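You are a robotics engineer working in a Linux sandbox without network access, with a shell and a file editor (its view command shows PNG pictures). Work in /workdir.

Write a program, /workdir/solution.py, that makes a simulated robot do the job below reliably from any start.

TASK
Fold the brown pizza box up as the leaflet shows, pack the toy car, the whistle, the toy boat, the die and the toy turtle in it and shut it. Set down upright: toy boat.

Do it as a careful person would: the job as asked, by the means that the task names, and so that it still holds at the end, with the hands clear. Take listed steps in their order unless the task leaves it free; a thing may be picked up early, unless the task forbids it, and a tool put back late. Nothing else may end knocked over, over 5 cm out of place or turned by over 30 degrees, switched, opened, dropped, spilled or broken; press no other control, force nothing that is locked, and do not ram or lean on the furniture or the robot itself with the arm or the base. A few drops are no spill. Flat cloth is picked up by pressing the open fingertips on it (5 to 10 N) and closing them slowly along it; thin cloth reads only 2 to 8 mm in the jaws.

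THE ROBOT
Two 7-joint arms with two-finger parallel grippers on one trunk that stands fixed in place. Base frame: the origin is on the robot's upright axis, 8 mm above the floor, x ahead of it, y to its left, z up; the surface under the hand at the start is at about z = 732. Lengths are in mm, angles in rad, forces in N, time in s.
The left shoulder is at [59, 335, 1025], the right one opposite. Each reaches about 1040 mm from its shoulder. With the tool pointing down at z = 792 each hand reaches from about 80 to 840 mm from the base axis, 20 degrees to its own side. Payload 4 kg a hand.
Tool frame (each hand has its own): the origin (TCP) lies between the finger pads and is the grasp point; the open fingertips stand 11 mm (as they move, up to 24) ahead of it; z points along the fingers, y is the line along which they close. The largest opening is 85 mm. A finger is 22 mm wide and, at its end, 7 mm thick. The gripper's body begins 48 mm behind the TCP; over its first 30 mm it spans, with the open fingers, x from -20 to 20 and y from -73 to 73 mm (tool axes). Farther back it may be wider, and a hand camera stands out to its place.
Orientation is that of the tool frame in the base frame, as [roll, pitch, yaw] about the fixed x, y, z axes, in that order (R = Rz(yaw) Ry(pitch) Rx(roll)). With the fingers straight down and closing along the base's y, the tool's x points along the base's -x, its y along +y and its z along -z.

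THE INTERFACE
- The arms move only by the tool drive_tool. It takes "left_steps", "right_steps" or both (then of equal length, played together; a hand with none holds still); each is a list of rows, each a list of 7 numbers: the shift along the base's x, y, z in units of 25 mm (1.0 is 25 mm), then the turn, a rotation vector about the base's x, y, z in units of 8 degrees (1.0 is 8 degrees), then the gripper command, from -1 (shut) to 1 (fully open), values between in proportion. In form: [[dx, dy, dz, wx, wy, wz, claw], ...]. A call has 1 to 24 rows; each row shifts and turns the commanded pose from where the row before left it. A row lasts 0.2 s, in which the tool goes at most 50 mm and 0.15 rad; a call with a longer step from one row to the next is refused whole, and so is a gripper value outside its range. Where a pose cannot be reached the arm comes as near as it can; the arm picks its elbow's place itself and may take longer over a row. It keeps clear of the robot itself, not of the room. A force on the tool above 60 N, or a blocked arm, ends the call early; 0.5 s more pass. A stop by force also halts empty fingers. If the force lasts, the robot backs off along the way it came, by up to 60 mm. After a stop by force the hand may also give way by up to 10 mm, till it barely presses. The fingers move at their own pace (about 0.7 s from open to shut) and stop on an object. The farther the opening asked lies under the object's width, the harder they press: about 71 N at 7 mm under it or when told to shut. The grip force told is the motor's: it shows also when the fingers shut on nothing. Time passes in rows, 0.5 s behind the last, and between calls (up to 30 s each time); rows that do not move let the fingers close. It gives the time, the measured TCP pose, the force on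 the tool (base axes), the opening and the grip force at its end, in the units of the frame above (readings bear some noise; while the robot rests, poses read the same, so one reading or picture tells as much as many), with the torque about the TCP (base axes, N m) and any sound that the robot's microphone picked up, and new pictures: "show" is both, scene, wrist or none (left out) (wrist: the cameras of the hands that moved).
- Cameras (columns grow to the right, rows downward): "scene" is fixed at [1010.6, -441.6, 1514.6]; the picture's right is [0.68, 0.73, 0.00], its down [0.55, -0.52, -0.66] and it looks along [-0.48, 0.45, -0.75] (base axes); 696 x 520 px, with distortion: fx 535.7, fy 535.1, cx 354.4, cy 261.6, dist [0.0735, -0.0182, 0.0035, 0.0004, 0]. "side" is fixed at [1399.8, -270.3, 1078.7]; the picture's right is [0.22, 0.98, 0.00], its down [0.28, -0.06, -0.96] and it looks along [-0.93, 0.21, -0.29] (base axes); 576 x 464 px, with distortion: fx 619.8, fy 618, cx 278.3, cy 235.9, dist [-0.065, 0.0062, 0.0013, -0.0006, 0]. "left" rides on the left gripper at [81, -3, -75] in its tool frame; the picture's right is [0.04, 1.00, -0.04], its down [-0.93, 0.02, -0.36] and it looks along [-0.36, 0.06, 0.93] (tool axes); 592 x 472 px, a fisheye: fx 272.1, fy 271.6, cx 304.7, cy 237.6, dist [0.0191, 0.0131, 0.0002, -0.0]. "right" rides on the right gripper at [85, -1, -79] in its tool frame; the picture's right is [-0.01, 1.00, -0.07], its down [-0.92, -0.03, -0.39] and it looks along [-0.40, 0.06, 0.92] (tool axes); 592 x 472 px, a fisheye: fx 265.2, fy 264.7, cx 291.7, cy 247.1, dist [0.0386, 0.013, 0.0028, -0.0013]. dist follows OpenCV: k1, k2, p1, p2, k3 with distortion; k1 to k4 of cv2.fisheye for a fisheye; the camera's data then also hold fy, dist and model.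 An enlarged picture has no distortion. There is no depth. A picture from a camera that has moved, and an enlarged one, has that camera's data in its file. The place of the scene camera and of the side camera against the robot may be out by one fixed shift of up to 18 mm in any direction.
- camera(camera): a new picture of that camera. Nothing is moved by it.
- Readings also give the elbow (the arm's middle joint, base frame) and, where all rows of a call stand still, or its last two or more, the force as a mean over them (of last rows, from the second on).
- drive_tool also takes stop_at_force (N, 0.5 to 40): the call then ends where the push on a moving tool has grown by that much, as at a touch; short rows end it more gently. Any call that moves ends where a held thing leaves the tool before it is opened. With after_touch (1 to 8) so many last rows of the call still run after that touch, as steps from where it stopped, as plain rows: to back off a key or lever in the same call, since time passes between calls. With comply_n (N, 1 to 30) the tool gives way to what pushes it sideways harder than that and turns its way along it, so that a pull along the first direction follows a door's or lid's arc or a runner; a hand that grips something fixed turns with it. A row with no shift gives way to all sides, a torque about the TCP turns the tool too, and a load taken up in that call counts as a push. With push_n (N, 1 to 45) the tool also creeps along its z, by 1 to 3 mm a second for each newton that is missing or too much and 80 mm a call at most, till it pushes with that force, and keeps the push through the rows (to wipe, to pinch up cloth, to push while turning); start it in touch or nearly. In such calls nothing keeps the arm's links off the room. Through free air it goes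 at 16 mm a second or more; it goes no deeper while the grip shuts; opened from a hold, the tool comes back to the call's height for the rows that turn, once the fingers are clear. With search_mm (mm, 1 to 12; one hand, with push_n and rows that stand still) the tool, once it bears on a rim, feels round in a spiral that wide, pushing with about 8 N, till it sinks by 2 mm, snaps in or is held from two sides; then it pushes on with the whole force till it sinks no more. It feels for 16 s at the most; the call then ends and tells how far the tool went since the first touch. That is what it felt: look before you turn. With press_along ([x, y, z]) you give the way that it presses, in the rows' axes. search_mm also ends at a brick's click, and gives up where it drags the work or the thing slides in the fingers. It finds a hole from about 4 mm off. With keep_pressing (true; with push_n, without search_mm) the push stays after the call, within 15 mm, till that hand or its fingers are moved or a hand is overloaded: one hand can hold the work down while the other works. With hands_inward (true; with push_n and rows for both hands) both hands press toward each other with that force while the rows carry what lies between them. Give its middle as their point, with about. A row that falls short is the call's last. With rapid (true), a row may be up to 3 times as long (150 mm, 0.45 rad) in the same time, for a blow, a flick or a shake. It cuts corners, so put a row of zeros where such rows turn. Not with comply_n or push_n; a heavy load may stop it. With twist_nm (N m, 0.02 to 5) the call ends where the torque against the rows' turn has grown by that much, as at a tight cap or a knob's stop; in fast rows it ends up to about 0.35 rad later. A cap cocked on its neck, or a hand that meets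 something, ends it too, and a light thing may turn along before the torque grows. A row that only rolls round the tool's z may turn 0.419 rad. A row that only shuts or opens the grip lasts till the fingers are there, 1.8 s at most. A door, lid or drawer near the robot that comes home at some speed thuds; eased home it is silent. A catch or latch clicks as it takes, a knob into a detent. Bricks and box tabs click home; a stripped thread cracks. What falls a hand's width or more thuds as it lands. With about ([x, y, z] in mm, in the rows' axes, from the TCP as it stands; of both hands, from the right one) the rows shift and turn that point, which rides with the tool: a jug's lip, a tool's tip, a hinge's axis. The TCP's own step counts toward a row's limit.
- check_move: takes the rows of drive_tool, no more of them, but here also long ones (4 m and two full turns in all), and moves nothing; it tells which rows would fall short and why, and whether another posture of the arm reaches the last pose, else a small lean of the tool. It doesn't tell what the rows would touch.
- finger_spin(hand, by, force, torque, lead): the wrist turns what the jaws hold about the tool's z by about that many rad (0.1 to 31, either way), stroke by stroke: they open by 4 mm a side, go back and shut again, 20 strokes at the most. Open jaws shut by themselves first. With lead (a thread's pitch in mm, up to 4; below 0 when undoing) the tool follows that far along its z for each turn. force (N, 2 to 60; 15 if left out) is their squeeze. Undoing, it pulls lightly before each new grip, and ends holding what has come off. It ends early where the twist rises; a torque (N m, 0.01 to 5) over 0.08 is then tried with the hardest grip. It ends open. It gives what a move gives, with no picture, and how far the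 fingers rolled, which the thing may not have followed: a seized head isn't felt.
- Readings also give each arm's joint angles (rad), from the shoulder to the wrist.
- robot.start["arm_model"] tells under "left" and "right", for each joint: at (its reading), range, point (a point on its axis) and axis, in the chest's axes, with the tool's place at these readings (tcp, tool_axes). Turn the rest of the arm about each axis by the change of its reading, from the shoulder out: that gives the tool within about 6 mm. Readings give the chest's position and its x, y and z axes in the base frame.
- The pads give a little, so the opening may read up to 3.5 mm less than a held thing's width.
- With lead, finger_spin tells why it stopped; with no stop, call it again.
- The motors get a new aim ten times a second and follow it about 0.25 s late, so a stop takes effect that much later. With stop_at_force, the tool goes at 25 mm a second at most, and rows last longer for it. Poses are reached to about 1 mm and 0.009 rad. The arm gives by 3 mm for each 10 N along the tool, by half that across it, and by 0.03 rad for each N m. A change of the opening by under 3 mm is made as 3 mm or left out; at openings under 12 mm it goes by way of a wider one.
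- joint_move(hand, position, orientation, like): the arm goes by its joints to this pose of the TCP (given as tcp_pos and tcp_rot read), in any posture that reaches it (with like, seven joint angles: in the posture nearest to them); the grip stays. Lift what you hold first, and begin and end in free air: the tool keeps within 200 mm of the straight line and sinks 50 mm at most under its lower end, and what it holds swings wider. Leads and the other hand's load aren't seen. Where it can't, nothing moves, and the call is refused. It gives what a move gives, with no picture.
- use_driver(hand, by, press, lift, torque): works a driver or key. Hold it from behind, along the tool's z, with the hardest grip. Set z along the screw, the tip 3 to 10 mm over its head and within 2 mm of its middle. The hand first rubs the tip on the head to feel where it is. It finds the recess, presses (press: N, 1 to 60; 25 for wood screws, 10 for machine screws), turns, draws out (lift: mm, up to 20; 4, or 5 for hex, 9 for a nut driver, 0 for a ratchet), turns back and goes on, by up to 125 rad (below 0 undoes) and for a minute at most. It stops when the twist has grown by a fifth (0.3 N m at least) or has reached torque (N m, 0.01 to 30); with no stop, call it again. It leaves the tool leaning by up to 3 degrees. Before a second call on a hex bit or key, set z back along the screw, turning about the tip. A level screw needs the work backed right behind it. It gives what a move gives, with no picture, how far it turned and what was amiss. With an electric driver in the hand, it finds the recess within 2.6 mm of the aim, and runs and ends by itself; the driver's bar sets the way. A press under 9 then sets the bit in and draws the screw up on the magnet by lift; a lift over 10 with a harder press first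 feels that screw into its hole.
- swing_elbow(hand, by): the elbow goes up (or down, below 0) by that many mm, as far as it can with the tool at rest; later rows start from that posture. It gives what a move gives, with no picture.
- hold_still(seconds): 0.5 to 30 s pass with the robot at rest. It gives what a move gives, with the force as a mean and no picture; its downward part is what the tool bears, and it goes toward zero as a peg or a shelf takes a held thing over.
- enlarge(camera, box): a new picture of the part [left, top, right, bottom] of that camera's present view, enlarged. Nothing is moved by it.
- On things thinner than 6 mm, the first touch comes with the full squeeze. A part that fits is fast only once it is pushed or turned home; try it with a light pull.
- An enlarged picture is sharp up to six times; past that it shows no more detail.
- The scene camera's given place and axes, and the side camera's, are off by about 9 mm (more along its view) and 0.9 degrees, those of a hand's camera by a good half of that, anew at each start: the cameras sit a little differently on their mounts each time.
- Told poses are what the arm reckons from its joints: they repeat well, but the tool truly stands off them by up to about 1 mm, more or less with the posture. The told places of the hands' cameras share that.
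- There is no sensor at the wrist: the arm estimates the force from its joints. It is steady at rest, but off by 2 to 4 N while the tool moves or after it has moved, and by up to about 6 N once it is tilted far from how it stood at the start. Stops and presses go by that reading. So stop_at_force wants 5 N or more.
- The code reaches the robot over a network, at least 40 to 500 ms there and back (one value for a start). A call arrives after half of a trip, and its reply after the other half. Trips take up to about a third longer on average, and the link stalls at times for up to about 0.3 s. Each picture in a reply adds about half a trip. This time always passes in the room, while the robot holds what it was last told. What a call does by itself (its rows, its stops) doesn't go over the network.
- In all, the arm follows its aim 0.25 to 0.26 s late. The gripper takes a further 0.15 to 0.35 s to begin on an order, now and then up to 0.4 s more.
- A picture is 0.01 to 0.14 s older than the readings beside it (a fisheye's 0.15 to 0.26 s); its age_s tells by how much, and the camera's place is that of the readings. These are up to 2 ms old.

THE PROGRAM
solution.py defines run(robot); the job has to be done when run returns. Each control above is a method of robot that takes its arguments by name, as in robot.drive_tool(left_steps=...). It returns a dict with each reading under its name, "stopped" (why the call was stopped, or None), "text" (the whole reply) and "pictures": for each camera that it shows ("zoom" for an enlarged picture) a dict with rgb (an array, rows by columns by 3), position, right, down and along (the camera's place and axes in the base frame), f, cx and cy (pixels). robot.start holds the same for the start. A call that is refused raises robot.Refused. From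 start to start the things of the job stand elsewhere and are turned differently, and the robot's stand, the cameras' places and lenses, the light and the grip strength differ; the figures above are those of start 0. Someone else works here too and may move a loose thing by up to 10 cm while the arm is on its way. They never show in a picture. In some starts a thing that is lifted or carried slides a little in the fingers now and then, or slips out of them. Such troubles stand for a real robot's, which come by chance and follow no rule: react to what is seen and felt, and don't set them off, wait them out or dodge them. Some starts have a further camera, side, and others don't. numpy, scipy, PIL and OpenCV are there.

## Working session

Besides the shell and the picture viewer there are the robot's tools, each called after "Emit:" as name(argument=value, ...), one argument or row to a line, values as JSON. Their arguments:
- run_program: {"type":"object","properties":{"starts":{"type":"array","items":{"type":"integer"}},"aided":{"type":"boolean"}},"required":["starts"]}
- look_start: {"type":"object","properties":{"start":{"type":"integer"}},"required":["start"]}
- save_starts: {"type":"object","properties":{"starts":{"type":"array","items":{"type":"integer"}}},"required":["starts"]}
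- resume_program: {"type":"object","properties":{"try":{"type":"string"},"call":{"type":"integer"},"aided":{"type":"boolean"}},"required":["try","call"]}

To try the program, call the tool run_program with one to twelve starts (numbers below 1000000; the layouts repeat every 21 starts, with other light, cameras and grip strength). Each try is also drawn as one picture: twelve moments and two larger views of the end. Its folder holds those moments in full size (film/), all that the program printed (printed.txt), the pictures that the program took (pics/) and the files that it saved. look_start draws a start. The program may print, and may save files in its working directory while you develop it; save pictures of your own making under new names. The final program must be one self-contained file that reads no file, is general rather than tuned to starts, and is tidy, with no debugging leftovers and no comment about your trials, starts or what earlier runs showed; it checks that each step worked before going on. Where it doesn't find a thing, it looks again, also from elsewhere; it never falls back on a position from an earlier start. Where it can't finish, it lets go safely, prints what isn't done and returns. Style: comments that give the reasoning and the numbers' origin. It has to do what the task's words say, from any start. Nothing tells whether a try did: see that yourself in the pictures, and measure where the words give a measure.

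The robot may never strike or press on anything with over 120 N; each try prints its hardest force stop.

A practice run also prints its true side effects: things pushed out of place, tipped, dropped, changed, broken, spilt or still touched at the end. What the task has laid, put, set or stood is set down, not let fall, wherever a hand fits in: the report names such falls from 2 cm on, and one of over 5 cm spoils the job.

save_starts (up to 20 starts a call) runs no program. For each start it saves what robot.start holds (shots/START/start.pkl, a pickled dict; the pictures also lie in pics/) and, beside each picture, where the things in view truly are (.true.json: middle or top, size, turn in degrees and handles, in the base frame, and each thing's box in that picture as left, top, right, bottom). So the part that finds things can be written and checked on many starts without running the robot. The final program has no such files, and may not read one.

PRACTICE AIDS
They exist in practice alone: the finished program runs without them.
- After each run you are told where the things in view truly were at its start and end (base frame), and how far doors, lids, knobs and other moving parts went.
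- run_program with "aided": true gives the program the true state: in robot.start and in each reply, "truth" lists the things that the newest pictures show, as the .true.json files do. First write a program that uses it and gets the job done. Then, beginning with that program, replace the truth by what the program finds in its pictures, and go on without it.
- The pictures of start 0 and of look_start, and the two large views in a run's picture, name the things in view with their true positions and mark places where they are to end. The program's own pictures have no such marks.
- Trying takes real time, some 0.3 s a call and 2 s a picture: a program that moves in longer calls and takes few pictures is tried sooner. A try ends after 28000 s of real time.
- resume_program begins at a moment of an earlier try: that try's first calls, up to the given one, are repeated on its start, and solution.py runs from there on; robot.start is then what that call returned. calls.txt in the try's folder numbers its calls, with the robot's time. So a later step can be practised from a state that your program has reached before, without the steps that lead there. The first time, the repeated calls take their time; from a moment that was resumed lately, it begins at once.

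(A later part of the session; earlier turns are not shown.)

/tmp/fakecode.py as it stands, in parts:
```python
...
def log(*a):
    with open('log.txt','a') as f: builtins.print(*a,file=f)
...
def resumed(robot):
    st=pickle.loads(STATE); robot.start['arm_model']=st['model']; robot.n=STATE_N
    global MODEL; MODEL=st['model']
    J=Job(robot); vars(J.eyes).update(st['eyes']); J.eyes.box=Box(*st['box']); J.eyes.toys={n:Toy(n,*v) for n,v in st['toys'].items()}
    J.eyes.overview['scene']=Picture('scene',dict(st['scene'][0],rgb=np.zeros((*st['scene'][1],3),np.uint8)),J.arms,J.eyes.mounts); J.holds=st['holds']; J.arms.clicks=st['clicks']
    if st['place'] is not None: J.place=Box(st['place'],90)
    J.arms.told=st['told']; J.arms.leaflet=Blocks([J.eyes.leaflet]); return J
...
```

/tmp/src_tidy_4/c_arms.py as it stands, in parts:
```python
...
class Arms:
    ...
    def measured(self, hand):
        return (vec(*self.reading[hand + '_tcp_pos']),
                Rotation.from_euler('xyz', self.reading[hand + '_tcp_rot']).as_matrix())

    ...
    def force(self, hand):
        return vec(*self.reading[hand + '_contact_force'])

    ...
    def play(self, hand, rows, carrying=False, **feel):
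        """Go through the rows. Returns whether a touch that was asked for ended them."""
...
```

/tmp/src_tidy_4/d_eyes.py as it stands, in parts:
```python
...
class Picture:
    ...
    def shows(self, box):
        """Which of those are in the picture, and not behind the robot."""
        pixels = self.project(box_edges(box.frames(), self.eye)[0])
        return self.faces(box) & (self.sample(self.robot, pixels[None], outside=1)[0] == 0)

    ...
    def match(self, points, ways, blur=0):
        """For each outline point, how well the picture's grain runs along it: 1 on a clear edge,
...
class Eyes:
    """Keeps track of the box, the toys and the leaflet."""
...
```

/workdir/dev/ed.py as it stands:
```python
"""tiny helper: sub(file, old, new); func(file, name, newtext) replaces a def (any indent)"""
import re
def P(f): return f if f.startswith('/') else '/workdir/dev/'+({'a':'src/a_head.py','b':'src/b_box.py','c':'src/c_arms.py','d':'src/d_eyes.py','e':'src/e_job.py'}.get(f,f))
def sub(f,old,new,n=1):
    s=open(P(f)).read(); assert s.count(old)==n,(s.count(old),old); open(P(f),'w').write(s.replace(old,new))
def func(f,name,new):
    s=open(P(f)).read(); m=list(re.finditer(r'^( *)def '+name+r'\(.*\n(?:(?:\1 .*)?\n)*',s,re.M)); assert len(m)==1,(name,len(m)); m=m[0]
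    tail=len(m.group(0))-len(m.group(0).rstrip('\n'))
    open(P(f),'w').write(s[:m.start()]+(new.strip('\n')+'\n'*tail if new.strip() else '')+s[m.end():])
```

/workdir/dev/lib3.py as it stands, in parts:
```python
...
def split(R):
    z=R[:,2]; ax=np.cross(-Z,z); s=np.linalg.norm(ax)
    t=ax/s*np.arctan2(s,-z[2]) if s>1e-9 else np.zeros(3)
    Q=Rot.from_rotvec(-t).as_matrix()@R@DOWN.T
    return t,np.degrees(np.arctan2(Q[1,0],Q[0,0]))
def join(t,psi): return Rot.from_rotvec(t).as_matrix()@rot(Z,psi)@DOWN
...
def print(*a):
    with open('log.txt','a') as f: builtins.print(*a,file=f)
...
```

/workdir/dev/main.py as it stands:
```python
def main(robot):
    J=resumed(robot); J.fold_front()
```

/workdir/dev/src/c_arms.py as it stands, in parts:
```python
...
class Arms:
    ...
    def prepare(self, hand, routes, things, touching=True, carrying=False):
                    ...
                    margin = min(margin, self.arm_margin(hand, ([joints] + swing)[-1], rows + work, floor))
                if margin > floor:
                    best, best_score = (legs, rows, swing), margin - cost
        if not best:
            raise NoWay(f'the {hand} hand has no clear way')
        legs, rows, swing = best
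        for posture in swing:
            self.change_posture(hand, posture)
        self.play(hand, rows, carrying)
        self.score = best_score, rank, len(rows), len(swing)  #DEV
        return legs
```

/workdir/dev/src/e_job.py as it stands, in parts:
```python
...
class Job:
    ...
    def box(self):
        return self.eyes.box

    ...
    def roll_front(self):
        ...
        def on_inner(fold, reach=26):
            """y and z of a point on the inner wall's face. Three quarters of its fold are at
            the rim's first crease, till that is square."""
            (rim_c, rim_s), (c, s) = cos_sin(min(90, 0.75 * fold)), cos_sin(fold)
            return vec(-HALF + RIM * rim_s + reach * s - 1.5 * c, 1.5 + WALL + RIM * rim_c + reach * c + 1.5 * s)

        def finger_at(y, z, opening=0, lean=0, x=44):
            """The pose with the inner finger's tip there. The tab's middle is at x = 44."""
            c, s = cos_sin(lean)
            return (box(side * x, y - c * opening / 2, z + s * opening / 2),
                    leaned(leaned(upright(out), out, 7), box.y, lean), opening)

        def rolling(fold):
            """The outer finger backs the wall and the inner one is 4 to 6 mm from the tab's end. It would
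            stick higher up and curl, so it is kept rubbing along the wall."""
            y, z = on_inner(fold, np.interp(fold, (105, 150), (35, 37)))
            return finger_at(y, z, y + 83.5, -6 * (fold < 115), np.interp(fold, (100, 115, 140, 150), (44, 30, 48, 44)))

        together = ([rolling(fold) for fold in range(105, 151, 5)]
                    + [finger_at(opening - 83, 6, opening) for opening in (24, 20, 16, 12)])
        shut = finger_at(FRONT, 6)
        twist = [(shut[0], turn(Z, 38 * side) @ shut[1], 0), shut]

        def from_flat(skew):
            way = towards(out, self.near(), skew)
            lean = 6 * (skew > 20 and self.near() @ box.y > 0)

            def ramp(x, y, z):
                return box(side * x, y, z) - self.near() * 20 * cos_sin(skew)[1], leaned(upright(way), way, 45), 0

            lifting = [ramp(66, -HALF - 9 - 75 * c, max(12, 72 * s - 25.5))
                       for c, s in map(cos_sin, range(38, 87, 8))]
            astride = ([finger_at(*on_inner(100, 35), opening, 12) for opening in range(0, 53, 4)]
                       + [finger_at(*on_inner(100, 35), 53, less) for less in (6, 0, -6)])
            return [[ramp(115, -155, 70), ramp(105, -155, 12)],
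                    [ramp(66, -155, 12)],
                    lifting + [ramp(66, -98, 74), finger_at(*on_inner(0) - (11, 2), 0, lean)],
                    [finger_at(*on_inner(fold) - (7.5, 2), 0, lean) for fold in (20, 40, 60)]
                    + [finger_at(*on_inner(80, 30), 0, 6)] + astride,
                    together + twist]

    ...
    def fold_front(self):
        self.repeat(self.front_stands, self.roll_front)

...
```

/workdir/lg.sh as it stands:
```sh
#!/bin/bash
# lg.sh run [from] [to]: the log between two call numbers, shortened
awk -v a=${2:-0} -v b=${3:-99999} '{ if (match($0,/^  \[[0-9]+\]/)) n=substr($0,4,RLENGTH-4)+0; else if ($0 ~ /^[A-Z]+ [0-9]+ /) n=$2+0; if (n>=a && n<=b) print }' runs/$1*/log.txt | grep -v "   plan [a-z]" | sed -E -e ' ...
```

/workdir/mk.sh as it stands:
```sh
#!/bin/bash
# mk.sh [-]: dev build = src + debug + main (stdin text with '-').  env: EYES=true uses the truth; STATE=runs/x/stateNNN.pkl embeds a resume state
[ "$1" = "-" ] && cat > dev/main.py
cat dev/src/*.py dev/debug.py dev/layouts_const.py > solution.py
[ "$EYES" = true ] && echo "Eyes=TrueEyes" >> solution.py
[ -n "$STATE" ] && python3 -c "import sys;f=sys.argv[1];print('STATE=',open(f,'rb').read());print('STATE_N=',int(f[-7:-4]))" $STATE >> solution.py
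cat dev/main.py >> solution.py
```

```bash
cd /workdir
python3 - <<'E'
import glob,re,numpy as np
o=[]
for f in sorted(glob.glob('runs/0[3-9]*/log.txt')):
    L=open(f).read().split('\n')
    for i,l in enumerate(L):
        m=re.match(r'LOOK.*\] (-?[\d.]+) ag.*err\[\s*(-?[\d.]+)\s+(-?[\d.]+)\s*\].* fr=\d+/(8[0-7])',l)
        if m:
            y=np.radians(float(m[1])); e=np.array([float(m[2]),float(m[3])]); o.append((f[5:-8].replace('start',''),round(e@[-np.sin(y),np.cos(y)],1))); break
print(' '.join(f'{a}:{b}' for a,b in o))
E
cat > dev/x_front2.py <<'E'
def main(robot):
    J=resumed(robot); A=J.arms
    look=J.eyes.look
    def off(expect={}):
        look(expect)
        if expect=={'front':88}: J.box.origin+=OFF*J.box.y
    J.eyes.look=off
    J.fold_front()
E
grep -n "box, (side, out) = self.box, self.own_side(hand)" dev/src/e_job.py | head -8; sed -n 428,450p dev/src/e_job.py
```

```text
036_12:-1.4 038_105:-0.9 038_115:-0.8 038_122:0.2 038_124:-1.1 041_1016:1.9 041_1021:-0.6 041_1028:-1.0 041_1032:-2.4 041_1036:1.9 041_1039:-1.6 049_1019:0.3 054_1019:-0.8 074_4202:0.3 076_5250:0.4 080_6309:-0.5 085_7363:-0.0 085_7370:-0.2 090_7363:0.1 091_7363:0.1 092_3005:0.1 093_3019:-0.1
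234:            box, (side, out) = self.box, self.own_side(hand)
376:        box, (side, out) = self.box, self.own_side(hand)
402:        box, (side, out) = self.box, self.own_side(hand)
441:        box, (side, out) = self.box, self.own_side(hand)
569:            box, (side, out) = self.box, self.own_side(hand)
721:        box, (side, out) = self.box, self.own_side(hand)
1004:        box, (side, out) = self.box, self.own_side(hand)
        """Raise the front wall, roll the inner wall over the ears and press its tabs home.

        The left hand holds its side and tips the blank up on the lid's end, so that the right
        fingers, leaned to make a ramp, get under the front panel. They push it upright and its
        upper half over; then they open astride the wall and pinch the two layers together. The
        pinch is low, as the tabs jam on the base if the inner wall is pushed near its top.
        """
        arms, hand, self.pressed_home = self.arms, 'right', False
        if self.again:
            self.square_side(hand)
        tipped = self.hold_side('left', 30, lambda grip: [
            self.carried(grip, self.box.origin, self.box.yaw, -pitch, 308) for pitch in np.arange(0, 8, 1.5)])
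        self.eyes.look({('side', self.own_side('left')[0]): 90})
        box, (side, out) = self.box, self.own_side(hand)

        def on_inner(fold, reach=26):
            """y and z of a point on the inner wall's face. Three quarters of its fold are at
            the rim's first crease, till that is square."""
            (rim_c, rim_s), (c, s) = cos_sin(min(90, 0.75 * fold)), cos_sin(fold)
            return vec(-HALF + RIM * rim_s + reach * s - 1.5 * c, 1.5 + WALL + RIM * rim_c + reach * c + 1.5 * s)

        def finger_at(y, z, opening=0, lean=0, x=44):
            """The pose with the inner finger's tip there. The tab's middle is at x = 44."""
```

```bash
cd /workdir; cat > dev/x_front2.py <<'E'
def main(robot):
    J=resumed(robot); A=J.arms
    look=J.eyes.look
    def off(expect={}):
        look(expect)
        if list(expect.values())==[90] and 'front' not in expect: J.box.origin+=OFF*J.box.y
    J.eyes.look=off
    J.fold_front()
E
(echo OFF=4; cat dev/x_front2.py) | STATE=runs/085_start7363/state147.pkl ./mk.sh -
```

```text
(no output)
```

Emit:
resume_program(
  try="085_start7363",
  call=147,
  aided=true,
)

```text
start 7363: the program crashed; ended at 254 s after 8 calls; force stops 0; side effects: none; picture: runs/094_start7363/film.png
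truly, at the start (base frame, mm): brown pizza box middle [568.0, -135.0, 740.0], turned -62.0 degrees; toy car middle [459.0, 4.0, 750.0], turned -21.0 degrees; brown pizza box inside top [569.0, -134.0, 742.0], turned -62.0 degrees; whistle middle [337.0, -33.0, 748.0], turned -134.0 degrees; toy boat middle [854.0, 75.0, 753.0], turned 43.0 degrees; die middle [668.0, 110.0, 752.0], turned -169.0 degrees; toy turtle middle [886.0, 31.0, 748.0], turned -19.0 degrees; box leaflet middle [592.0, 229.0, 871.0], turned 7.0 degrees; brown pizza box right front ear middle [524.0, -274.0, 740.0], turned to -0.0 degrees (shut 90.0, open 0.0); brown pizza box wall top middle [456.0, -194.0, 740.0], turned to 0.0 degrees (shut 90.0, open 0.0); brown pizza box front wall middle [478.0, -183.0, 740.0], turned to -0.0 degrees (shut 90.0, open 0.0); brown pizza box inner wall middle [436.0, -205.0, 740.0], turned to 0.0 degrees (shut 90.0, open 0.0); brown pizza box right side middle [616.0, -225.0, 740.0], turned to 0.0 degrees (shut 90.0, open 0.0); brown pizza box left front ear middle [428.0, -94.0, 740.0], turned to -0.0 degrees (shut 90.0, open 0.0); brown pizza box left side middle [519.0, -45.0, 740.0], turned to 0.0 degrees (shut 90.0, open 0.0); brown pizza box left back ear middle [609.0, 3.0, 740.0], turned to 0.0 degrees (shut 90.0, open 0.0)
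truly, at the end (base frame, mm): brown pizza box middle [571.0, -137.0, 740.0], turned -63.0 degrees; toy car middle [459.0, 4.0, 750.0], turned -21.0 degrees; brown pizza box inside top [572.0, -136.0, 742.0], turned -63.0 degrees; whistle middle [337.0, -33.0, 748.0], turned -134.0 degrees; toy boat middle [854.0, 75.0, 753.0], turned 43.0 degrees; die middle [668.0, 110.0, 752.0], turned -169.0 degrees; toy turtle middle [886.0, 31.0, 748.0], turned -19.0 degrees; brown pizza box left side middle [532.0, -61.0, 760.0], turned to 78.6 degrees (shut 90.0, open 0.0); brown pizza box left back ear middle [612.0, -46.0, 765.0], turned to 90.5 degrees (shut 90.0, open 0.0); brown pizza box left front ear middle [471.0, -120.0, 765.0], turned to 83.3 degrees (shut 90.0, open 0.0); brown pizza box back wall middle [662.0, -91.0, 740.0], turned to -0.0 degrees (shut 90.0, open 0.0); brown pizza box right side middle [608.0, -211.0, 761.0], turned to 86.8 degrees (shut 90.0, open 0.0); brown pizza box right back ear middle [668.0, -155.0, 762.0], turned to 89.6 degrees (shut 90.0, open 0.0); brown pizza box right front ear middle [524.0, -225.0, 762.0], turned to 82.1 degrees (shut 90.0, open 0.0); brown pizza box front wall middle [480.0, -183.0, 740.0], turned to 0.0 degrees (shut 90.0, open 0.0); brown pizza box left lid wing middle [709.0, 37.0, 740.0], turned to 0.0 degrees (shut 90.0, open 0.0)
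truly, parts that move: brown pizza box right front ear turns from 90 (shut) to 0 (open) degrees: -0 at the start, -27.2 to 150 on the way, 82.1 at the end; brown pizza box wall top turns from 90 (shut) to 0 (open) degrees: 0 at the start, 0 to 0 on the way, -0 at the end; brown pizza box front wall turns from 90 (shut) to 0 (open) degrees: -0 at the start, -0 to -0 on the way, 0 at the end; brown pizza box inner wall turns from 90 (shut) to 0 (open) degrees: 0 at the start, 0 to 0 on the way, -0 at the end; brown pizza box right side turns from 90 (shut) to 0 (open) degrees: 0 at the start, 0 to 145.7 on the way, 86.8 at the end; brown pizza box left front ear turns from 90 (shut) to 0 (open) degrees: -0 at the start, -17.2 to 152.5 on the way, 83.3 at the end; brown pizza box left side turns from 90 (shut) to 0 (open) degrees: 0 at the start, 0 to 142 on the way, 78.6 at the end; brown pizza box left back ear turns from 90 (shut) to 0 (open) degrees: 0 at the start, -17.1 to 158.8 on the way, 90.5 at the end
Traceback (most recent call last):
  File "solution.py", line 2396, in run
    try: main(robot)
         ~~~~^^^^^^^
  File "solution.py", line 2418, in main
    J.fold_front()
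    ~~~~~~~~~~~~^^
  File "solution.py", line 1670, in fold_front
    self.repeat(self.front_stands, self.roll_front)
    ~~~~~~~~~~~^^^^^^^^^^^^^^^^^^^^^^^^^^^^^^^^^^^^
  File "solution.py", line 1276, in repeat
    step(*how)
    ~~~~^^^^^^
  File "solution.py", line 1571, in roll_front
    tipped = self.hold_side('left', 30, lambda grip: [
  File "solution.py", line 1396, in hold_side
    _, down, way = self.approach(self.start, hand, route, leans)
                   ~~~~~~~~~~~~~^^^^^^^^^^^^^^^^^^^^^^^^^^^^^^^^
  File "solution.py", line 1187, in approach
    self.eyes.look()
    ~~~~~~~~~~~~~~^^
  File "solution.py", line 2415, in off
    look(expect)
    ~~~~^^^^^^^^
  File "solution.py", line 2332, in g
    if s.calibrated: save_state()
                     ~~~~~~~~~~^^
  File "solution.py", line 2378, in save_state
    pickle.dump(dict(eyes=d,scene=({k:v for k,v in W.data.items() if k!='rgb'},W.robot.shape),box=(E.box.origin,E.box.yaw,E.box.folds),toys={n:(t.foot,t.yaw,t.roll) for n,t in E.toys.items()},told=JOB.arms.told,model=MODEL,holds=JOB.holds,place=JOB.place and JOB.place.origin,clicks=JOB.arms.clicks),open(f'state{JOB.arms.robot.n:03d}.pkl','wb'))
    ~~~~~~~~~~~^^^^^^^^^^^^^^^^^^^^^^^^^^^^^^^^^^^^^^^^^^^^^^^^^^^^^^^^^^^^^^^^^^^^^^^^^^^^^^^^^^^^^^^^^^^^^^^^^^^^^^^^^^^^^^^^^^^^^^^^^^^^^^^^^^^^^^^^^^^^^^^^^^^^^^^^^^^^^^^^^^^^^^^^^^^^^^^^^^^^^^^^^^^^^^^^^^^^^^^^^^^^^^^^^^^^^^^^^^^^^^^^^^^^^^^^^^^^^^^^^^^^^^^^^^^^^^^^^^^^^^^^^^^^^^^^^^^^^^^^^^^^^^^^^^^^^^^^^^^^^^^^^^^^^^^^^^^^^^^^^^^^^^^^^^^
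AttributeError: Can't get local object 'main.<locals>.off'
```

```bash
cd /workdir; ./lg.sh 094_start7363 160 | cut -c1-150; (echo OFF=-4; cat dev/x_front2.py) | STATE=runs/085_start7363/state147.pkl ./mk.sh -
```

```text
(no output)
```

Emit:
resume_program(
  try="085_start7363",
  call=147,
  aided=true,
)

```text
start 7363: the program crashed; ended at 254 s after 8 calls; force stops 0; side effects: none; picture: runs/095_start7363/film.png
truly, at the start (base frame, mm): brown pizza box middle [568.0, -135.0, 740.0], turned -62.0 degrees; toy car middle [459.0, 4.0, 750.0], turned -21.0 degrees; brown pizza box inside top [569.0, -134.0, 742.0], turned -62.0 degrees; whistle middle [337.0, -33.0, 748.0], turned -134.0 degrees; toy boat middle [854.0, 75.0, 753.0], turned 43.0 degrees; die middle [668.0, 110.0, 752.0], turned -169.0 degrees; toy turtle middle [886.0, 31.0, 748.0], turned -19.0 degrees; box leaflet middle [592.0, 229.0, 871.0], turned 7.0 degrees; brown pizza box right front ear middle [524.0, -274.0, 740.0], turned to -0.0 degrees (shut 90.0, open 0.0); brown pizza box wall top middle [456.0, -194.0, 740.0], turned to 0.0 degrees (shut 90.0, open 0.0); brown pizza box front wall middle [478.0, -183.0, 740.0], turned to -0.0 degrees (shut 90.0, open 0.0); brown pizza box inner wall middle [436.0, -205.0, 740.0], turned to 0.0 degrees (shut 90.0, open 0.0); brown pizza box right side middle [616.0, -225.0, 740.0], turned to 0.0 degrees (shut 90.0, open 0.0); brown pizza box left front ear middle [428.0, -94.0, 740.0], turned to -0.0 degrees (shut 90.0, open 0.0); brown pizza box left side middle [519.0, -45.0, 740.0], turned to 0.0 degrees (shut 90.0, open 0.0); brown pizza box left back ear middle [609.0, 3.0, 740.0], turned to 0.0 degrees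 (shut 90.0, open 0.0)
truly, at the end (base frame, mm): brown pizza box middle [571.0, -137.0, 740.0], turned -63.0 degrees; toy car middle [459.0, 4.0, 750.0], turned -21.0 degrees; brown pizza box inside top [572.0, -136.0, 742.0], turned -63.0 degrees; whistle middle [337.0, -33.0, 748.0], turned -134.0 degrees; toy boat middle [854.0, 75.0, 753.0], turned 43.0 degrees; die middle [668.0, 110.0, 752.0], turned -169.0 degrees; toy turtle middle [886.0, 31.0, 748.0], turned -19.0 degrees; brown pizza box left side middle [532.0, -61.0, 760.0], turned to 78.6 degrees (shut 90.0, open 0.0); brown pizza box left back ear middle [612.0, -46.0, 765.0], turned to 90.5 degrees (shut 90.0, open 0.0); brown pizza box left front ear middle [471.0, -120.0, 765.0], turned to 83.3 degrees (shut 90.0, open 0.0); brown pizza box back wall middle [662.0, -91.0, 740.0], turned to -0.0 degrees (shut 90.0, open 0.0); brown pizza box right side middle [608.0, -211.0, 761.0], turned to 86.8 degrees (shut 90.0, open 0.0); brown pizza box right back ear middle [668.0, -155.0, 762.0], turned to 89.6 degrees (shut 90.0, open 0.0); brown pizza box right front ear middle [524.0, -225.0, 762.0], turned to 82.1 degrees (shut 90.0, open 0.0); brown pizza box front wall middle [480.0, -183.0, 740.0], turned to 0.0 degrees (shut 90.0, open 0.0); brown pizza box left lid wing middle [709.0, 37.0, 740.0], turned to 0.0 degrees (shut 90.0, open 0.0)
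truly, parts that move: brown pizza box right front ear turns from 90 (shut) to 0 (open) degrees: -0 at the start, -0 to 82.1 on the way, 82.1 at the end; brown pizza box wall top turns from 90 (shut) to 0 (open) degrees: 0 at the start, 0 to 0 on the way, -0 at the end; brown pizza box front wall turns from 90 (shut) to 0 (open) degrees: -0 at the start, -0 to -0 on the way, 0 at the end; brown pizza box inner wall turns from 90 (shut) to 0 (open) degrees: 0 at the start, 0 to 0 on the way, 0 at the end; brown pizza box right side turns from 90 (shut) to 0 (open) degrees: 0 at the start, 0 to 86.8 on the way, 86.8 at the end; brown pizza box left front ear turns from 90 (shut) to 0 (open) degrees: -0 at the start, -0 to 83.3 on the way, 83.3 at the end; brown pizza box left side turns from 90 (shut) to 0 (open) degrees: 0 at the start, 0 to 78.6 on the way, 78.6 at the end; brown pizza box left back ear turns from 90 (shut) to 0 (open) degrees: 0 at the start, 0 to 90.5 on the way, 90.5 at the end
Traceback (most recent call last):
  File "solution.py", line 2396, in run
    try: main(robot)
         ~~~~^^^^^^^
  File "solution.py", line 2418, in main
    J.fold_front()
    ~~~~~~~~~~~~^^
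  File "solution.py", line 1670, in fold_front
    self.repeat(self.front_stands, self.roll_front)
    ~~~~~~~~~~~^^^^^^^^^^^^^^^^^^^^^^^^^^^^^^^^^^^^
  File "solution.py", line 1276, in repeat
    step(*how)
    ~~~~^^^^^^
  File "solution.py", line 1571, in roll_front
    tipped = self.hold_side('left', 30, lambda grip: [
  File "solution.py", line 1396, in hold_side
    _, down, way = self.approach(self.start, hand, route, leans)
                   ~~~~~~~~~~~~~^^^^^^^^^^^^^^^^^^^^^^^^^^^^^^^^
  File "solution.py", line 1187, in approach
    self.eyes.look()
    ~~~~~~~~~~~~~~^^
  File "solution.py", line 2415, in off
    look(expect)
    ~~~~^^^^^^^^
  File "solution.py", line 2332, in g
    if s.calibrated: save_state()
                     ~~~~~~~~~~^^
  File "solution.py", line 2378, in save_state
    pickle.dump(dict(eyes=d,scene=({k:v for k,v in W.data.items() if k!='rgb'},W.robot.shape),box=(E.box.origin,E.box.yaw,E.box.folds),toys={n:(t.foot,t.yaw,t.roll) for n,t in E.toys.items()},told=JOB.arms.told,model=MODEL,holds=JOB.holds,place=JOB.place and JOB.place.origin,clicks=JOB.arms.clicks),open(f'state{JOB.arms.robot.n:03d}.pkl','wb'))
    ~~~~~~~~~~~^^^^^^^^^^^^^^^^^^^^^^^^^^^^^^^^^^^^^^^^^^^^^^^^^^^^^^^^^^^^^^^^^^^^^^^^^^^^^^^^^^^^^^^^^^^^^^^^^^^^^^^^^^^^^^^^^^^^^^^^^^^^^^^^^^^^^^^^^^^^^^^^^^^^^^^^^^^^^^^^^^^^^^^^^^^^^^^^^^^^^^^^^^^^^^^^^^^^^^^^^^^^^^^^^^^^^^^^^^^^^^^^^^^^^^^^^^^^^^^^^^^^^^^^^^^^^^^^^^^^^^^^^^^^^^^^^^^^^^^^^^^^^^^^^^^^^^^^^^^^^^^^^^^^^^^^^^^^^^^^^^^^^^^^^^^
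AttributeError: Can't get local object 'main.<locals>.off'
```

```bash
cd /workdir; ./lg.sh 095_start7363 160 | cut -c1-150
```

```text
(no output)
```

```bash
cd /workdir; cat > dev/x_front2.py <<'E'
def main(robot):
    J=resumed(robot); A=J.arms
    look=Eyes.look
    def off(s,expect={}):
        look(s,expect)
        if list(expect.values())==[90] and 'front' not in expect: J.box.origin+=OFF*J.box.y
    Eyes.look=off
    J.fold_front()
E
(echo OFF=4; cat dev/x_front2.py) | STATE=runs/085_start7363/state147.pkl ./mk.sh -
```

```text
(no output)
```

Emit:
resume_program(
  try="085_start7363",
  call=147,
  aided=true,
)

```text
start 7363: the program ran to its end; ended at 415 s after 90 calls; force stops 1, the hardest at 63 N; side effects: none; picture: runs/096_start7363/film.png
truly, at the start (base frame, mm): brown pizza box middle [568.0, -135.0, 740.0], turned -62.0 degrees; toy car middle [459.0, 4.0, 750.0], turned -21.0 degrees; brown pizza box inside top [569.0, -134.0, 742.0], turned -62.0 degrees; whistle middle [337.0, -33.0, 748.0], turned -134.0 degrees; toy boat middle [854.0, 75.0, 753.0], turned 43.0 degrees; die middle [668.0, 110.0, 752.0], turned -169.0 degrees; toy turtle middle [886.0, 31.0, 748.0], turned -19.0 degrees; box leaflet middle [592.0, 229.0, 871.0], turned 7.0 degrees; brown pizza box right front ear middle [524.0, -274.0, 740.0], turned to -0.0 degrees (shut 90.0, open 0.0); brown pizza box wall top middle [456.0, -194.0, 740.0], turned to 0.0 degrees (shut 90.0, open 0.0); brown pizza box front wall middle [478.0, -183.0, 740.0], turned to -0.0 degrees (shut 90.0, open 0.0); brown pizza box inner wall middle [436.0, -205.0, 740.0], turned to 0.0 degrees (shut 90.0, open 0.0); brown pizza box right side middle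 [616.0, -225.0, 740.0], turned to 0.0 degrees (shut 90.0, open 0.0); brown pizza box left front ear middle [428.0, -94.0, 740.0], turned to -0.0 degrees (shut 90.0, open 0.0); brown pizza box left side middle [519.0, -45.0, 740.0], turned to 0.0 degrees (shut 90.0, open 0.0); brown pizza box left back ear middle [609.0, 3.0, 740.0], turned to 0.0 degrees (shut 90.0, open 0.0)
truly, at the end (base frame, mm): brown pizza box middle [572.0, -134.0, 740.0], turned -64.0 degrees; toy car middle [459.0, 4.0, 750.0], turned -21.0 degrees; brown pizza box inside top [574.0, -133.0, 742.0], turned -64.0 degrees; whistle middle [337.0, -33.0, 748.0], turned -134.0 degrees; toy boat middle [854.0, 75.0, 753.0], turned 43.0 degrees; die middle [668.0, 110.0, 752.0], turned -169.0 degrees; toy turtle middle [886.0, 31.0, 748.0], turned -19.0 degrees; brown pizza box wall top middle [502.0, -168.0, 781.0], turned to 95.0 degrees (shut 90.0, open 0.0); brown pizza box left side middle [536.0, -60.0, 761.0], turned to 89.9 degrees (shut 90.0, open 0.0); brown pizza box right front ear middle [527.0, -218.0, 761.0], turned to 89.5 degrees (shut 90.0, open 0.0); brown pizza box left back ear middle [617.0, -47.0, 761.0], turned to 90.4 degrees (shut 90.0, open 0.0); brown pizza box front wall middle [499.0, -170.0, 761.0], turned to 89.3 degrees (shut 90.0, open 0.0); brown pizza box inner wall middle [505.0, -167.0, 760.0], turned to 84.0 degrees (shut 90.0, open 0.0); brown pizza box right side middle [609.0, -207.0, 761.0], turned to 89.8 degrees (shut 90.0, open 0.0); brown pizza box left front ear middle [477.0, -118.0, 761.0], turned to 89.5 degrees (shut 90.0, open 0.0); brown pizza box back wall middle [664.0, -88.0, 740.0], turned to -0.2 degrees (shut 90.0, open 0.0)
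truly, parts that move: brown pizza box right front ear turns from 90 (shut) to 0 (open) degrees: -0 at the start, -0 to 93.9 on the way, 89.5 at the end; brown pizza box wall top turns from 90 (shut) to 0 (open) degrees: 0 at the start, 0 to 105.4 on the way, 95 at the end; brown pizza box front wall turns from 90 (shut) to 0 (open) degrees: -0 at the start, -0 to 90.6 on the way, 89.3 at the end; brown pizza box inner wall turns from 90 (shut) to 0 (open) degrees: 0 at the start, 0 to 99.9 on the way, 84 at the end; brown pizza box right side turns from 90 (shut) to 0 (open) degrees: 0 at the start, 0 to 90 on the way, 89.8 at the end; brown pizza box left front ear turns from 90 (shut) to 0 (open) degrees: -0 at the start, -0 to 90 on the way, 89.5 at the end; brown pizza box left side turns from 90 (shut) to 0 (open) degrees: 0 at the start, 0 to 91.2 on the way, 89.9 at the end; brown pizza box left back ear turns from 90 (shut) to 0 (open) degrees: 0 at the start, 0 to 90.5 on the way, 90.4 at the end
```

```bash
cd /workdir; ./lg.sh 096_start7363 160 | cut -c1-150; (echo OFF=-4; cat dev/x_front2.py) | STATE=runs/085_start7363/state147.pkl ./mk.sh -
```

```text
LOOK 161 258s cpu2 [570.3 -136.6 738.6] -63.7 ag[63.] err[-0.7 0.4] -0.7/90 
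 [162] roll_front<fold_front r [113.8 -154.6 69.2] err [-1.2 0.4 -0.8] F [0.7 1. -0.3] g 0.0 box[571, -137, 740] -63 t0 fe+=82 fe-=83
 [163] roll_front<fold_front r [104.2 -154.6 11.2] err [-0.8 0.4 -0.8] F [-1.3 0.9 2.4] g 0.0 box[571, -137, 740] -63 t0 fe+=82 fe-=83
 [164] roll_front<fold_front l [-80.8 29.6 48.9] err [0.7 -0.5 -1.3] F [0.5 -1.2 -0.5] g 2.9 box[572, -136, 773] -64 t9 ba=2 fe+=82 s-=85 fe-=83
 [165] roll_front<fold_front r [65.1 -154.3 12.5] err [-0.9 0.7 0.5] F [2. 1.5 0.2] g 0.0 box[572, -136, 773] -64 t9 ba=2 fe+=82 s-=85 fe-=83
 [166] roll_front<fold_front l [-79.9 25. 14.6] err [1.6 -1. 0.6] F [-1.8 -0.2 3.7] g 3.6 box[570, -139, 747] -64 t4 fr=16 ri=6 in=4 ba=2 fe+=82 fe-=8
 [167] roll_front<fold_front r [44.4 -94.1 72.9] err [0.4 -0.1 -0.6] F [3.4 -0.7 -1.7] g 0.0 box[572, -137, 741] -63 t0 fr=89 ri=4 in=3 s+=84
LOOK 171 276s cpu1 [571.3 -135.5 738.6] -63.4 ag[59.] err[-0.7 1.5] -0.4 fr=94/89 
 [173] roll_front<fold_front r [45. -64.1 44. ] err [0.8 0.1 7. ] F [1.8 -1.6 13.9] g 54.9 box[571, -137, 740] -63 t0 fr=57 ri=105 in=4 fe+=87 fe-=87
 ! stopped in row 20 (right hand): the force on the tool passed its limit at 63 N (the readings are from after the stop); the commanded pose is now th
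 [174] roll_front<fold_front r [42.7 -68.2 43.1] err [0.1 0. 0.5] F [-0.8 -2.5 5.8] g 29.2 box[572, -133, 740] -63 t0 fr=60 ri=103 fe+=86
RETRY roll_front () the right hand was stopped: stopped in row 20 (right hand): the force on the tool passed its limit at 63 N (the readings are from 
 [175] draw_back<clear_hands r [42.8 -67.8 40.8] err [0.2 0.4 -1.8] F [-0.1 -0.5 3.7] g 46.4 box[573, -133, 740] -63 t0 fr=48 ri=104 in=4 s+=87 fe+=84
 [176] draw_back<clear_hands r [50.1 -64.7 107.4] err [-0.2 1.5 -4.7] F [3. 0.6 -2.1] g 45.6 box[573, -134, 740] -63 t0 fr=52 ri=62 in=2 s+=86 fe+=84 
 [177] draw_back<let_go l [-82.6 31.5 13. ] err [0.2 0. -0.5] F [-0.9 -0.6 0.1] g 14.8 box[573, -134, 740] -63 t0 fr=52 ri=62 in=2 s+=86 fe+=84 s-=85 
 [178] draw_back<let_go l [-81.8 31.5 83. ] err [0.5 0.1 -0.5] F [0. 0. -0.7] g 14.8 box[573, -134, 740] -63 t0 fr=52 ri=62 in=2 s+=86 fe+=84 s-=85 fe
 [179] hover<park r [241. -255.8 245.8] err [0.4 0.6 -4.2] F [1.6 1.1 -3. ] g 0.0 box[573, -134, 740] -63 t0 fr=52 ri=62 in=2 s+=86 s-=85 fe-=83
 [180] hover<park l [-397.8 8.4 319.7] err [0.8 0.2 -0.3] F [0.5 -2.8 0.3] g 0.0 box[573, -134, 740] -63 t0 fr=52 ri=62 in=2 s+=86 fe+=84 fe-=83
LOOK 189 307s cpu2 [571. -130.7 738.6] -64.2 ag[54.] err[-2. 3.3] -1.2 fr=10/52 
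 [190] hover<stand_aside r [166. -39.3 126.8] err [1. 0.7 -3.2] F [-0.4 0.8 -0.7] g 0.0 box[573, -134, 740] -63 t0 fr=52 ri=62 in=2 s+=86 fe+=84 s-=85
 [191] press_base<square_side l [-44.2 -0. 69.5] err [0.8 -0. -0.5] F [0.8 -1.8 -0.6] g 0.0 box[573, -134, 740] -63 t0 fr=52 ri=62 in=2 s+=86 s-=85 fe
LOOK 195 316s cpu2 [572.7 -133.4 738.6] -63.5 ag[50. 45.] err[-0.3 0.6] -0.5 
 [196] press_base<square_side l [-47.8 -0.2 11.4] err [0.3 -0.5 -0.6] F [-0.1 -1.1 -0.5] g 0.0 box[573, -134, 740] -63 t0 fr=52 ri=62 in=2 s+=86 s-=85
 [197] press_base<square_side l [-47.6 -0.1 7.2] err [1.4 1.4 9.2] F [-4.5 -1.3 14.6] g 0.0 box[573, -134, 740] -63 t0 fr=52 ri=62 in=2 s+=86 fe+=84 s
LOOK 201 323s cpu2 [572.5 -133.3 738.6] -63.5 ag[45. 40.] err[-0.5 0.7] -0.5 
 [202] square_side<roll_front r [115.6 -48.9 66.7] err [0.6 1.1 -3.3] F [1.7 0.4 -1.7] g 0.0 box[573, -134, 740] -63 t0 fr=52 ri=62 in=2 s+=86 fe+=84 
 [203] square_side<roll_front r [115.5 -49.2 66.2] err [0.5 0.8 -3.8] F [1.7 0.6 -2.4] g 0.0 box[573, -134, 740] -63 t0 fr=51 ri=62 in=2 s+=87 fe+=84 
 [204] let_go<hold_side l [-47.1 0.1 11.5] err [0.9 -0.3 -0.5] F [0.2 -1.6 -1. ] g 0.0 box[573, -134, 740] -63 t0 fr=51 ri=62 in=2 s+=87 fe+=84 s-=85 
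 [205] draw_back<let_go l [-77.6 0.2 75.3] err [-0. -0.6 -0.1] F [0.1 -2.1 -1.7] g 0.0 box[573, -134, 740] -63 t0 fr=51 ri=62 in=2 s+=87 fe+=84 s-=85 
 [206] hover<stand_aside r [164.8 -39.2 125.2] err [-0.2 0.8 -4.8] F [0.8 -0.2 -0.3] g 0.0 box[573, -134, 740] -63 t0 fr=51 ri=62 in=2 s+=87 fe+=84 s-
 [207] hold_side<roll_front l [-83.1 30.2 69.5] err [0.4 0.2 -0.5] F [0. -1.6 0.1] g 36.8 box[573, -134, 740] -63 t0 fr=51 ri=62 in=2 s+=87 s-=85 fe-=
LOOK 211 340s cpu0 [572.5 -133.6 738.6] -63.6 ag[54.] err[-0.5 0.4] -0.6 
 [212] hold_side<roll_front l [-81.5 29.5 13.3] err [0.3 -0.6 -0.7] F [0.6 -0.4 1.1] g 36.8 box[573, -134, 740] -63 t0 fr=51 ri=62 in=2 s+=87 s-=85 fe
 [213] pinch<hold_side l [-81.5 29.4 13.2] err [0.4 -0.7 -0.8] F [0.3 -0. 0.6] g 3.2 box[573, -134, 740] -63 t0 fr=51 ri=62 in=2 s+=87 fe-=87
LOOK 217 346s cpu2 [571.6 -133.1 738.6] -63.9 ag[53.] err[-0.4 0.9] 0.1/90 
 [218] roll_front<fold_front r [44.5 -143.3 96.6] err [0.5 1.7 -3.4] F [1.7 -0.8 -0.1] g 64.7 box[572, -134, 740] -64 t0 fr=51 ri=62 in=2 fe+=84 fe-=8
 [219] roll_front<fold_front r [44.2 -144.8 37.1] err [0.2 0.2 -3.9] F [1.4 0.2 3.1] g 64.7 box[572, -134, 740] -64 t0 fr=52 ri=66 in=2 s+=87 fe+=84 f
 [220] roll_front<fold_front r [44.9 -63. 31.5] err [0.9 1. -3.5] F [2.1 -2.4 2.8] g 66.0 box[574, -133, 740] -63 t0 fr=91 ri=93 in=6 fe+=94
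 [222] roll_front<fold_front r [44.9 -73. 7.5] err [0.9 5. 1.5] F [0.8 3. 7.4] g 23.7 box[573, -133, 740] -63 t0 fr=88 ri=95 in=63
 [223] roll_front<fold_front r [44.9 -73.1 7.5] err [0.9 4.9 1.5] F [0.8 2.6 7.8] g 23.7 box[573, -133, 740] -63 t0 fr=88 ri=94 in=64
 ! heard: click, click
 [224] roll_front<fold_front r [45.5 -75.6 5.4] err [1.5 2.4 -0.6] F [2.6 -0.2 7.7] g 9.6 box[577, -132, 741] -62 t0 fr=90 ri=81 in=100 ba=-1
 [225] pinch<roll_front r [45.3 -76. 5.4] err [1.3 2. -0.6] F [2. -1. 8.7] g 9.6 box[577, -132, 741] -62 t0 fr=90 ri=81 in=100
 [226] draw_back<roll_front r [45.4 -75.6 3.1] err [1.4 2.4 -2.9] F [0.2 0.4 4.1] g 31.2 box[574, -134, 740] -63 t0 fr=89 ri=81 in=98
 [227] draw_back<roll_front r [53.1 -76.1 71.5] err [0.6 1.9 -4. ] F [0.2 1.3 -3. ] g 30.4 box[573, -133, 740] -64 t0 fr=89 ri=81 in=98
 [228] roll_front<fold_front r [44.8 -76.3 48. ] err [0.8 1.7 -4. ] F [0.5 1.1 -1.4] g 0.0 box[572, -133, 740] -64 t0 fr=89 ri=81 in=98
 [229] roll_front<fold_front r [44.8 -70.5 38.3] err [0.8 7.5 15.3] F [-1.3 -2.2 33. ] g 0.0 box[571, -134, 740] -64 t0 fr=89 ri=95 in=84
 [231] roll_front<fold_front r [44.8 -76.4 91.6] err [0.8 1.6 -3.4] F [1.6 1.9 -2.6] g 0.0 box[572, -133, 740] -64 t0 fr=89 ri=95 in=84
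 [232] draw_back<let_go l [-80.7 25.8 13.3] err [0.5 -0.4 -0.7] F [0.4 -0.5 0.9] g 14.8 box[572, -134, 740] -64 t0 fr=89 ri=95 in=84
 [233] draw_back<let_go l [-81.3 25.5 84.3] err [-0.2 -0.6 0.3] F [0.3 -0.1 0.8] g 14.8 box[572, -134, 740] -64 t0 fr=89 ri=95 in=84
LOOK 237 414s cpu2 [572.2 -133.1 738.6] -64.0 ag[63.] err[0.2 0.9] 0.0 fr=92/89 
```

```bash
cd /workdir
python3 - <<'E'
import glob,re,numpy as np
for f in sorted(glob.glob('runs/063*/log.txt')+glob.glob('runs/071*/log.txt')+glob.glob('runs/085*/log.txt')):
    L=open(f).read().split('\n'); o={'l':'','r':''}
    for i,l in enumerate(L):
        if '! stopped' in l: 
            for h in o: o[h]+='|'
        m=re.match(r'  \[\d+\] \S+ ([lr]) \[.*?\] err \[(.*?)\]',l)
        if m and i+1<len(L) and L[i+1].startswith('   plan') and 'score' in L[i+1]:
            e=np.linalg.norm([float(x) for x in m[2].split()]); o[m[1]]+=str(min(9,int(round(e))))
    print(f[5:-8].replace('start',''),'L',o['l'],' R',o['r'])
E
```

```text
063_1997 L 2|0201210111111111111111011011|11  R 123|111110111211222110111111121211100|1
063_2006 L 1|1211111221334311122111212222  R 101|11123232233323333322223311111111111
063_2013 L 2|11112111121222|212221122112|10012213  R 111|1111112111111|01211122122121|11211111
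063_2017 L 1|23101111001111010211112002|11  R 021|1111212111011122333332332321|1
063_2020 L 2|221011110|20111111111111122233  R 111|10111111111|1123223233354433444511
063_2022 L 2|1111111111122223343323333325  R 112|010111113200122111222222311
063_2023 L 2|11101111011112211111111111111111  R 011|112211211112121222200011122233311
063_2024 L 2|1111111111112221111122112  R 011|1111000112112121121223444400
063_2025 L 2|0112111011111|111211111111|1  R 011|111001011111|12221222000010111|0
063_2026 L 2|01010110113110111110010121  R 121|1111011112111120221122222111011
063_2028 L 2|111101211221011111012222212211  R 111|111111131122322122222111222322311
063_2029 L 1|11101111111102111112222112222  R 101|01010111111121222323233344411
071_3003 L 1|0111110201122110110011111|1  R 121|111102011112112211201111122320|1
071_3005 L 1|2011101123344112211211112111|1  R 211|0011101011112202113343444444431|0
071_3006 L 1|1110211111122|121122222123243  R 011|111111111101|10112222322112322311
071_3008 L 1|111011112322210110000112  R 022|11110101212122221232211111111
071_3011 L 2|11112121223112333333323342|2  R 122|11111010021101222222222233231|1
071_3015 L 1|1110101112110111121111110|0  R 112|1112112222222322133333433221|1
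071_3017 L 1|111112112112111211221121111  R 101|1111101111111122332233333212
071_3018 L 1|011021212311111110111110  R 111|01111111211133311123333331111
071_3019 L 1|111110111222|1012|1|1222211222222222|0  R 111|1110101110111101|2|11|332333323222222|0
071_3020 L 1|121111121110111222112221  R 023|111110011112111121111110111
071_3022 L 1|011121111121211212221112111|2  R 122|3222221121222222222222322100111211|1
071_3023 L 2|011101111112111011100121112|1  R 111|100010010110001011011111111011|1
085_7363 L 2|1111212312222011|1011122111111111  R 111|1111111121111111|223120111111001
085_7370 L 2|1311211101221212122221112221212  R 111|1110200112211112112101101114433101
```

```bash
cd /workdir; python3 - <<'E'
import glob,re,numpy as np,collections
np.set_printoptions(precision=1,suppress=True)
D=collections.defaultdict(list)
for f in sorted(glob.glob('runs/063*/log.txt')+glob.glob('runs/071*/log.txt')+glob.glob('runs/085*/log.txt')):
    L=open(f).read().split('\n')
    for i,l in enumerate(L):
        m=re.match(r'  \[\d+\] (\S+) ([lr]) \[.*?\] err \[(.*?)\]',l)
        if m and i+1<len(L) and L[i+1].startswith('   plan') and 'score' in L[i+1] and not m[1].startswith('hover'):
            D[m[1].split('<')[0],m[2]].append([float(x) for x in m[3].split()])
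for k,v in D.items(): print(k,len(v),np.mean(v,0),np.std(v,0))
E
grep -E "^  \[.* r \[" runs/063_start2020/log.txt | sed -E 's/ +/ /g;s/\[ /[/g' | awk '{n=substr($1,2)+0} n>215 && n<345' | sed -E 's/ r \[[^]]*\]//; s/ oF.*//' | cut -c1-90
```

```text
('press_base', 'l') 55 [ 0.1 -0.3 -0. ] [0.8 0.7 1. ]
('fold_side', 'r') 26 [ 0.1 -0.1 -0.1] [0.6 0.6 0.4]
('press_base', 'r') 56 [ 0.3  0.1 -0.2] [0.7 0.7 0.5]
('fold_side', 'l') 28 [ 0.  -0.1  0.1] [0.6 0.5 0.6]
('fold_ear', 'l') 52 [ 0.  0. -0.] [0.6 0.7 0.6]
('fold_ear', 'r') 52 [0.3 0.2 0.3] [0.7 0.6 0.5]
('square_side', 'r') 29 [ 0.4 -0.1 -0.3] [0.9 1.  0.7]
('hold_side', 'l') 29 [ 0.  -0.3 -0.4] [1.2 0.8 0.6]
('roll_front', 'r') 29 [ 0.1 -0.  -0.1] [0.8 0.9 0.6]
('turn_round', 'r') 35 [ 0.2  0.  -0.2] [1.  1.  0.8]
('fold_flap', 'l') 26 [-0.   0.2  0.2] [0.5 1.  0.5]
('twist_wing', 'l') 26 [0.3 0.  0.3] [0.7 0.9 0.4]
('pinch_wing', 'l') 27 [ 0.2 -0.1 -0.1] [0.8 1.1 0.5]
('hold_front', 'l') 53 [ 0.2 -0.2 -0.1] [1.  0.9 0.6]
('twist_wing', 'r') 26 [ 0.1 -0.   0.3] [0.8 1.  0.5]
('pinch_wing', 'r') 27 [-0.4 -0.6  0.3] [0.7 1.2 0.5]
('take_toy', 'r') 127 [-0.3 -0.4 -0.2] [1.  1.4 0.9]
('carry', 'r') 103 [-0.3 -0.4 -0.2] [1.1 1.5 0.9]
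('take_toy', 'l') 37 [ 0.6 -0.2 -0.3] [1.1 0.9 0.8]
('carry', 'l') 33 [ 0.3 -0.1 -0.1] [1.1 0.9 0.8]
('tuck_lid', 'r') 26 [0.4 0.2 0.2] [0.5 0.4 0.5]
('back_up', 'l') 26 [-0.1 -0.  -0.4] [1.1 0.9 0.7]
('hold_side', 'r') 13 [ 0.4 -0.  -0.1] [0.4 0.8 0.4]
('drag_clear', 'r') 1 [-1.1  0.1  0. ] [0. 0. 0.]
('hold_front', 'r') 1 [ 0.2  0.  -0.3] [0. 0. 0.]
 [229] settle<twist_wing err [0.1 0.1 0.6] F [-0.7 -1.8 0. ]
 [230] pinch<settle err [0.2 0.1 0.4] F [-0.8 -2. 0. ]
 [242] settle<pinch_wing err [0.2 -0.2 0.6] F [0.1 -1.6 0.4]
 [243] pinch<settle err [0.2 -0.2 0.3] F [0.2 -1.8 0.5]
 [255] draw_back<let_go err [0.2 -0.2 0.5] F [0. -2. 0.5]
 [256] draw_back<let_go err [-0.1 -0.2 0.8] F [0.3 -1.6 -0.2]
 [258] twist_wing<fold_lid err [0.9 -0.5 -0.1] F [-0.4 -1.8 1.7]
 [259] twist_wing<fold_lid err [-0.9 -1.3 0.8] F [-0.6 -1.8 0.7]
 [260] twist_wing<fold_lid err [0.2 -0.6 0.4] F [-1.1 -2. 0.2]
 [261] twist_wing<fold_lid err [0.5 -0.9 0.8] F [-0.5 -1.3 1.2]
 [262] twist_wing<fold_lid err [0.3 -0.5 0.8] F [0.2 -2.2 1.6]
 [263] pinch<twist_wing err [0.3 -0.6 0.7] F [0. -2. 1.6]
 [265] twist_wing<fold_lid err [0.1 -1. 0.8] F [-3.2 0.4 -0.1]
 [266] twist_wing<fold_lid err [0.8 -1.5 0.5] F [-0.7 -1.9 -0.6]
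 [273] pinch_wing<square_wing err [0.4 -2.1 0.4] F [0.1 -2.8 0.6]
 [274] pinch_wing<square_wing err [0.3 -1.8 0. ] F [-0.1 -1. 1. ]
 [275] pinch_wing<square_wing err [-1.7 -2.2 1.7] F [-4. -1.4 1.2]
 [276] pinch_wing<square_wing err [-1.1 -2.6 1.3] F [-3.8 -1.1 1.3]
 [279] pinch_wing<square_wing err [0.6 -2. 0.5] F [0.9 -0.9 -0.1]
 [293] take_toy<pack_toy err [1.3 -2. 1.6] F [0.8 -0.7 0.5]
 [298] take_toy<pack_toy err [0.6 -2.3 1.1] F [1.1 -0.3 1.2]
 [299] pinch<take_toy err [0.8 -2. 1.4] F [1.2 -0.3 0.4]
 [300] take_toy<pack_toy err [0.7 -2.6 0.8] F [0.4 -0.8 -0.3]
 [301] carry<pack_toy err [1. -2. 1.] F [-0.4 -0.7 0.9]
 [306] pack_toy<pack err [0.9 -2.4 0.3] F [-0. -0.6 0.6]
 [307] pack_toy<pack err [0.8 -2.5 0.3] F [-0.2 -0.7 0.3]
 [308] pack_toy<pack err [0.9 -2.2 0.7] F [-0.4 -0.7 0.7]
 [309] pack_toy<pack err [0.7 -2.4 1.6] F [-0.2 -0.2 -0.3]
 [323] take_toy<pack_toy err [1.2 -1.8 0.7] F [0.9 -1.6 1. ]
 [328] take_toy<pack_toy err [1. -2.2 0.2] F [-0.2 -1.6 1.2]
 [329] pinch<take_toy err [0.5 -2.2 0.4] F [-0.2 -2.1 0.6]
 [330] take_toy<pack_toy err [1.1 -2.4 1.1] F [0.8 -2. 1.3]
 [331] carry<pack_toy err [1.8 -1.8 1. ] F [0.8 -2.3 0.9]
 [336] pack_toy<pack err [1.3 -2.4 0.6] F [0.4 -1.5 1.7]
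 [337] pack_toy<pack err [1.5 -2.3 0.5] F [1. -1.7 1.9]
 [338] pack_toy<pack err [1.5 -2.3 0.7] F [0.6 -1.6 1.5]
 [339] pack_toy<pack err [1.2 -2.8 1.7] F [0.5 -1. 0.4]
```

```bash
cd /workdir/dev && python3 - <<'E'
from ed import *
sub('c','''        self.play(hand, rows, carrying)
        self.score =''','''        self.play(hand, rows, carrying)
        # Loads and stops leave the commanded pose known only to some mm. In free air, it shows.
        tcp, axes = self.measured(hand)
        if np.linalg.norm(tcp - self.told[hand][0]) > 2 and np.linalg.norm(self.force(hand)) < 8:
            self.told[hand] = tcp, axes, self.told[hand][2]
            self.play(hand, rows[-1:], carrying)
        self.score =''')
sub('e','''            astride = ([finger_at(*on_inner(100, 35), opening, 12) for opening in range(0, 53, 4)]
                       + [finger_at(*on_inner(100, 35), 53, less) for less in (6, 0, -6)])
''','''            astride = ([finger_at(*on_inner(100), opening, 12) for opening in range(0, 45, 4)]
                       + [finger_at(*on_inner(100), 44, less) for less in (6, 0, -6)])
''')
sub('e','''[finger_at(*on_inner(80, 30), 0, 6)] + astride''','''[finger_at(*on_inner(80), 0, 6)] + astride''')
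func('e','rolling','''
        def rolling(fold, x):
            """Once the outer finger backs the wall, the inner one works its way down to 4 mm from the
            tab's end. It would stick and curl, so it rubs to and fro along the wall as it goes."""
            y, z = on_inner(fold, np.interp(fold, (105, 145), (26, 37)))
            return finger_at(y, z, y + 83.5, -6 * (fold < 115), x)
''')
sub('e','''([rolling(fold) for fold in range(105, 151, 5)]
''','''([*map(rolling, range(105, 151, 5), (44, 37, 30, 48, 30, 48, 30, 48, 30, 44))]
''')
E
cd ..; (echo OFF=4; cat dev/x_front2.py) | STATE=runs/085_start7363/state147.pkl ./mk.sh -
```

```text
(no output)
```

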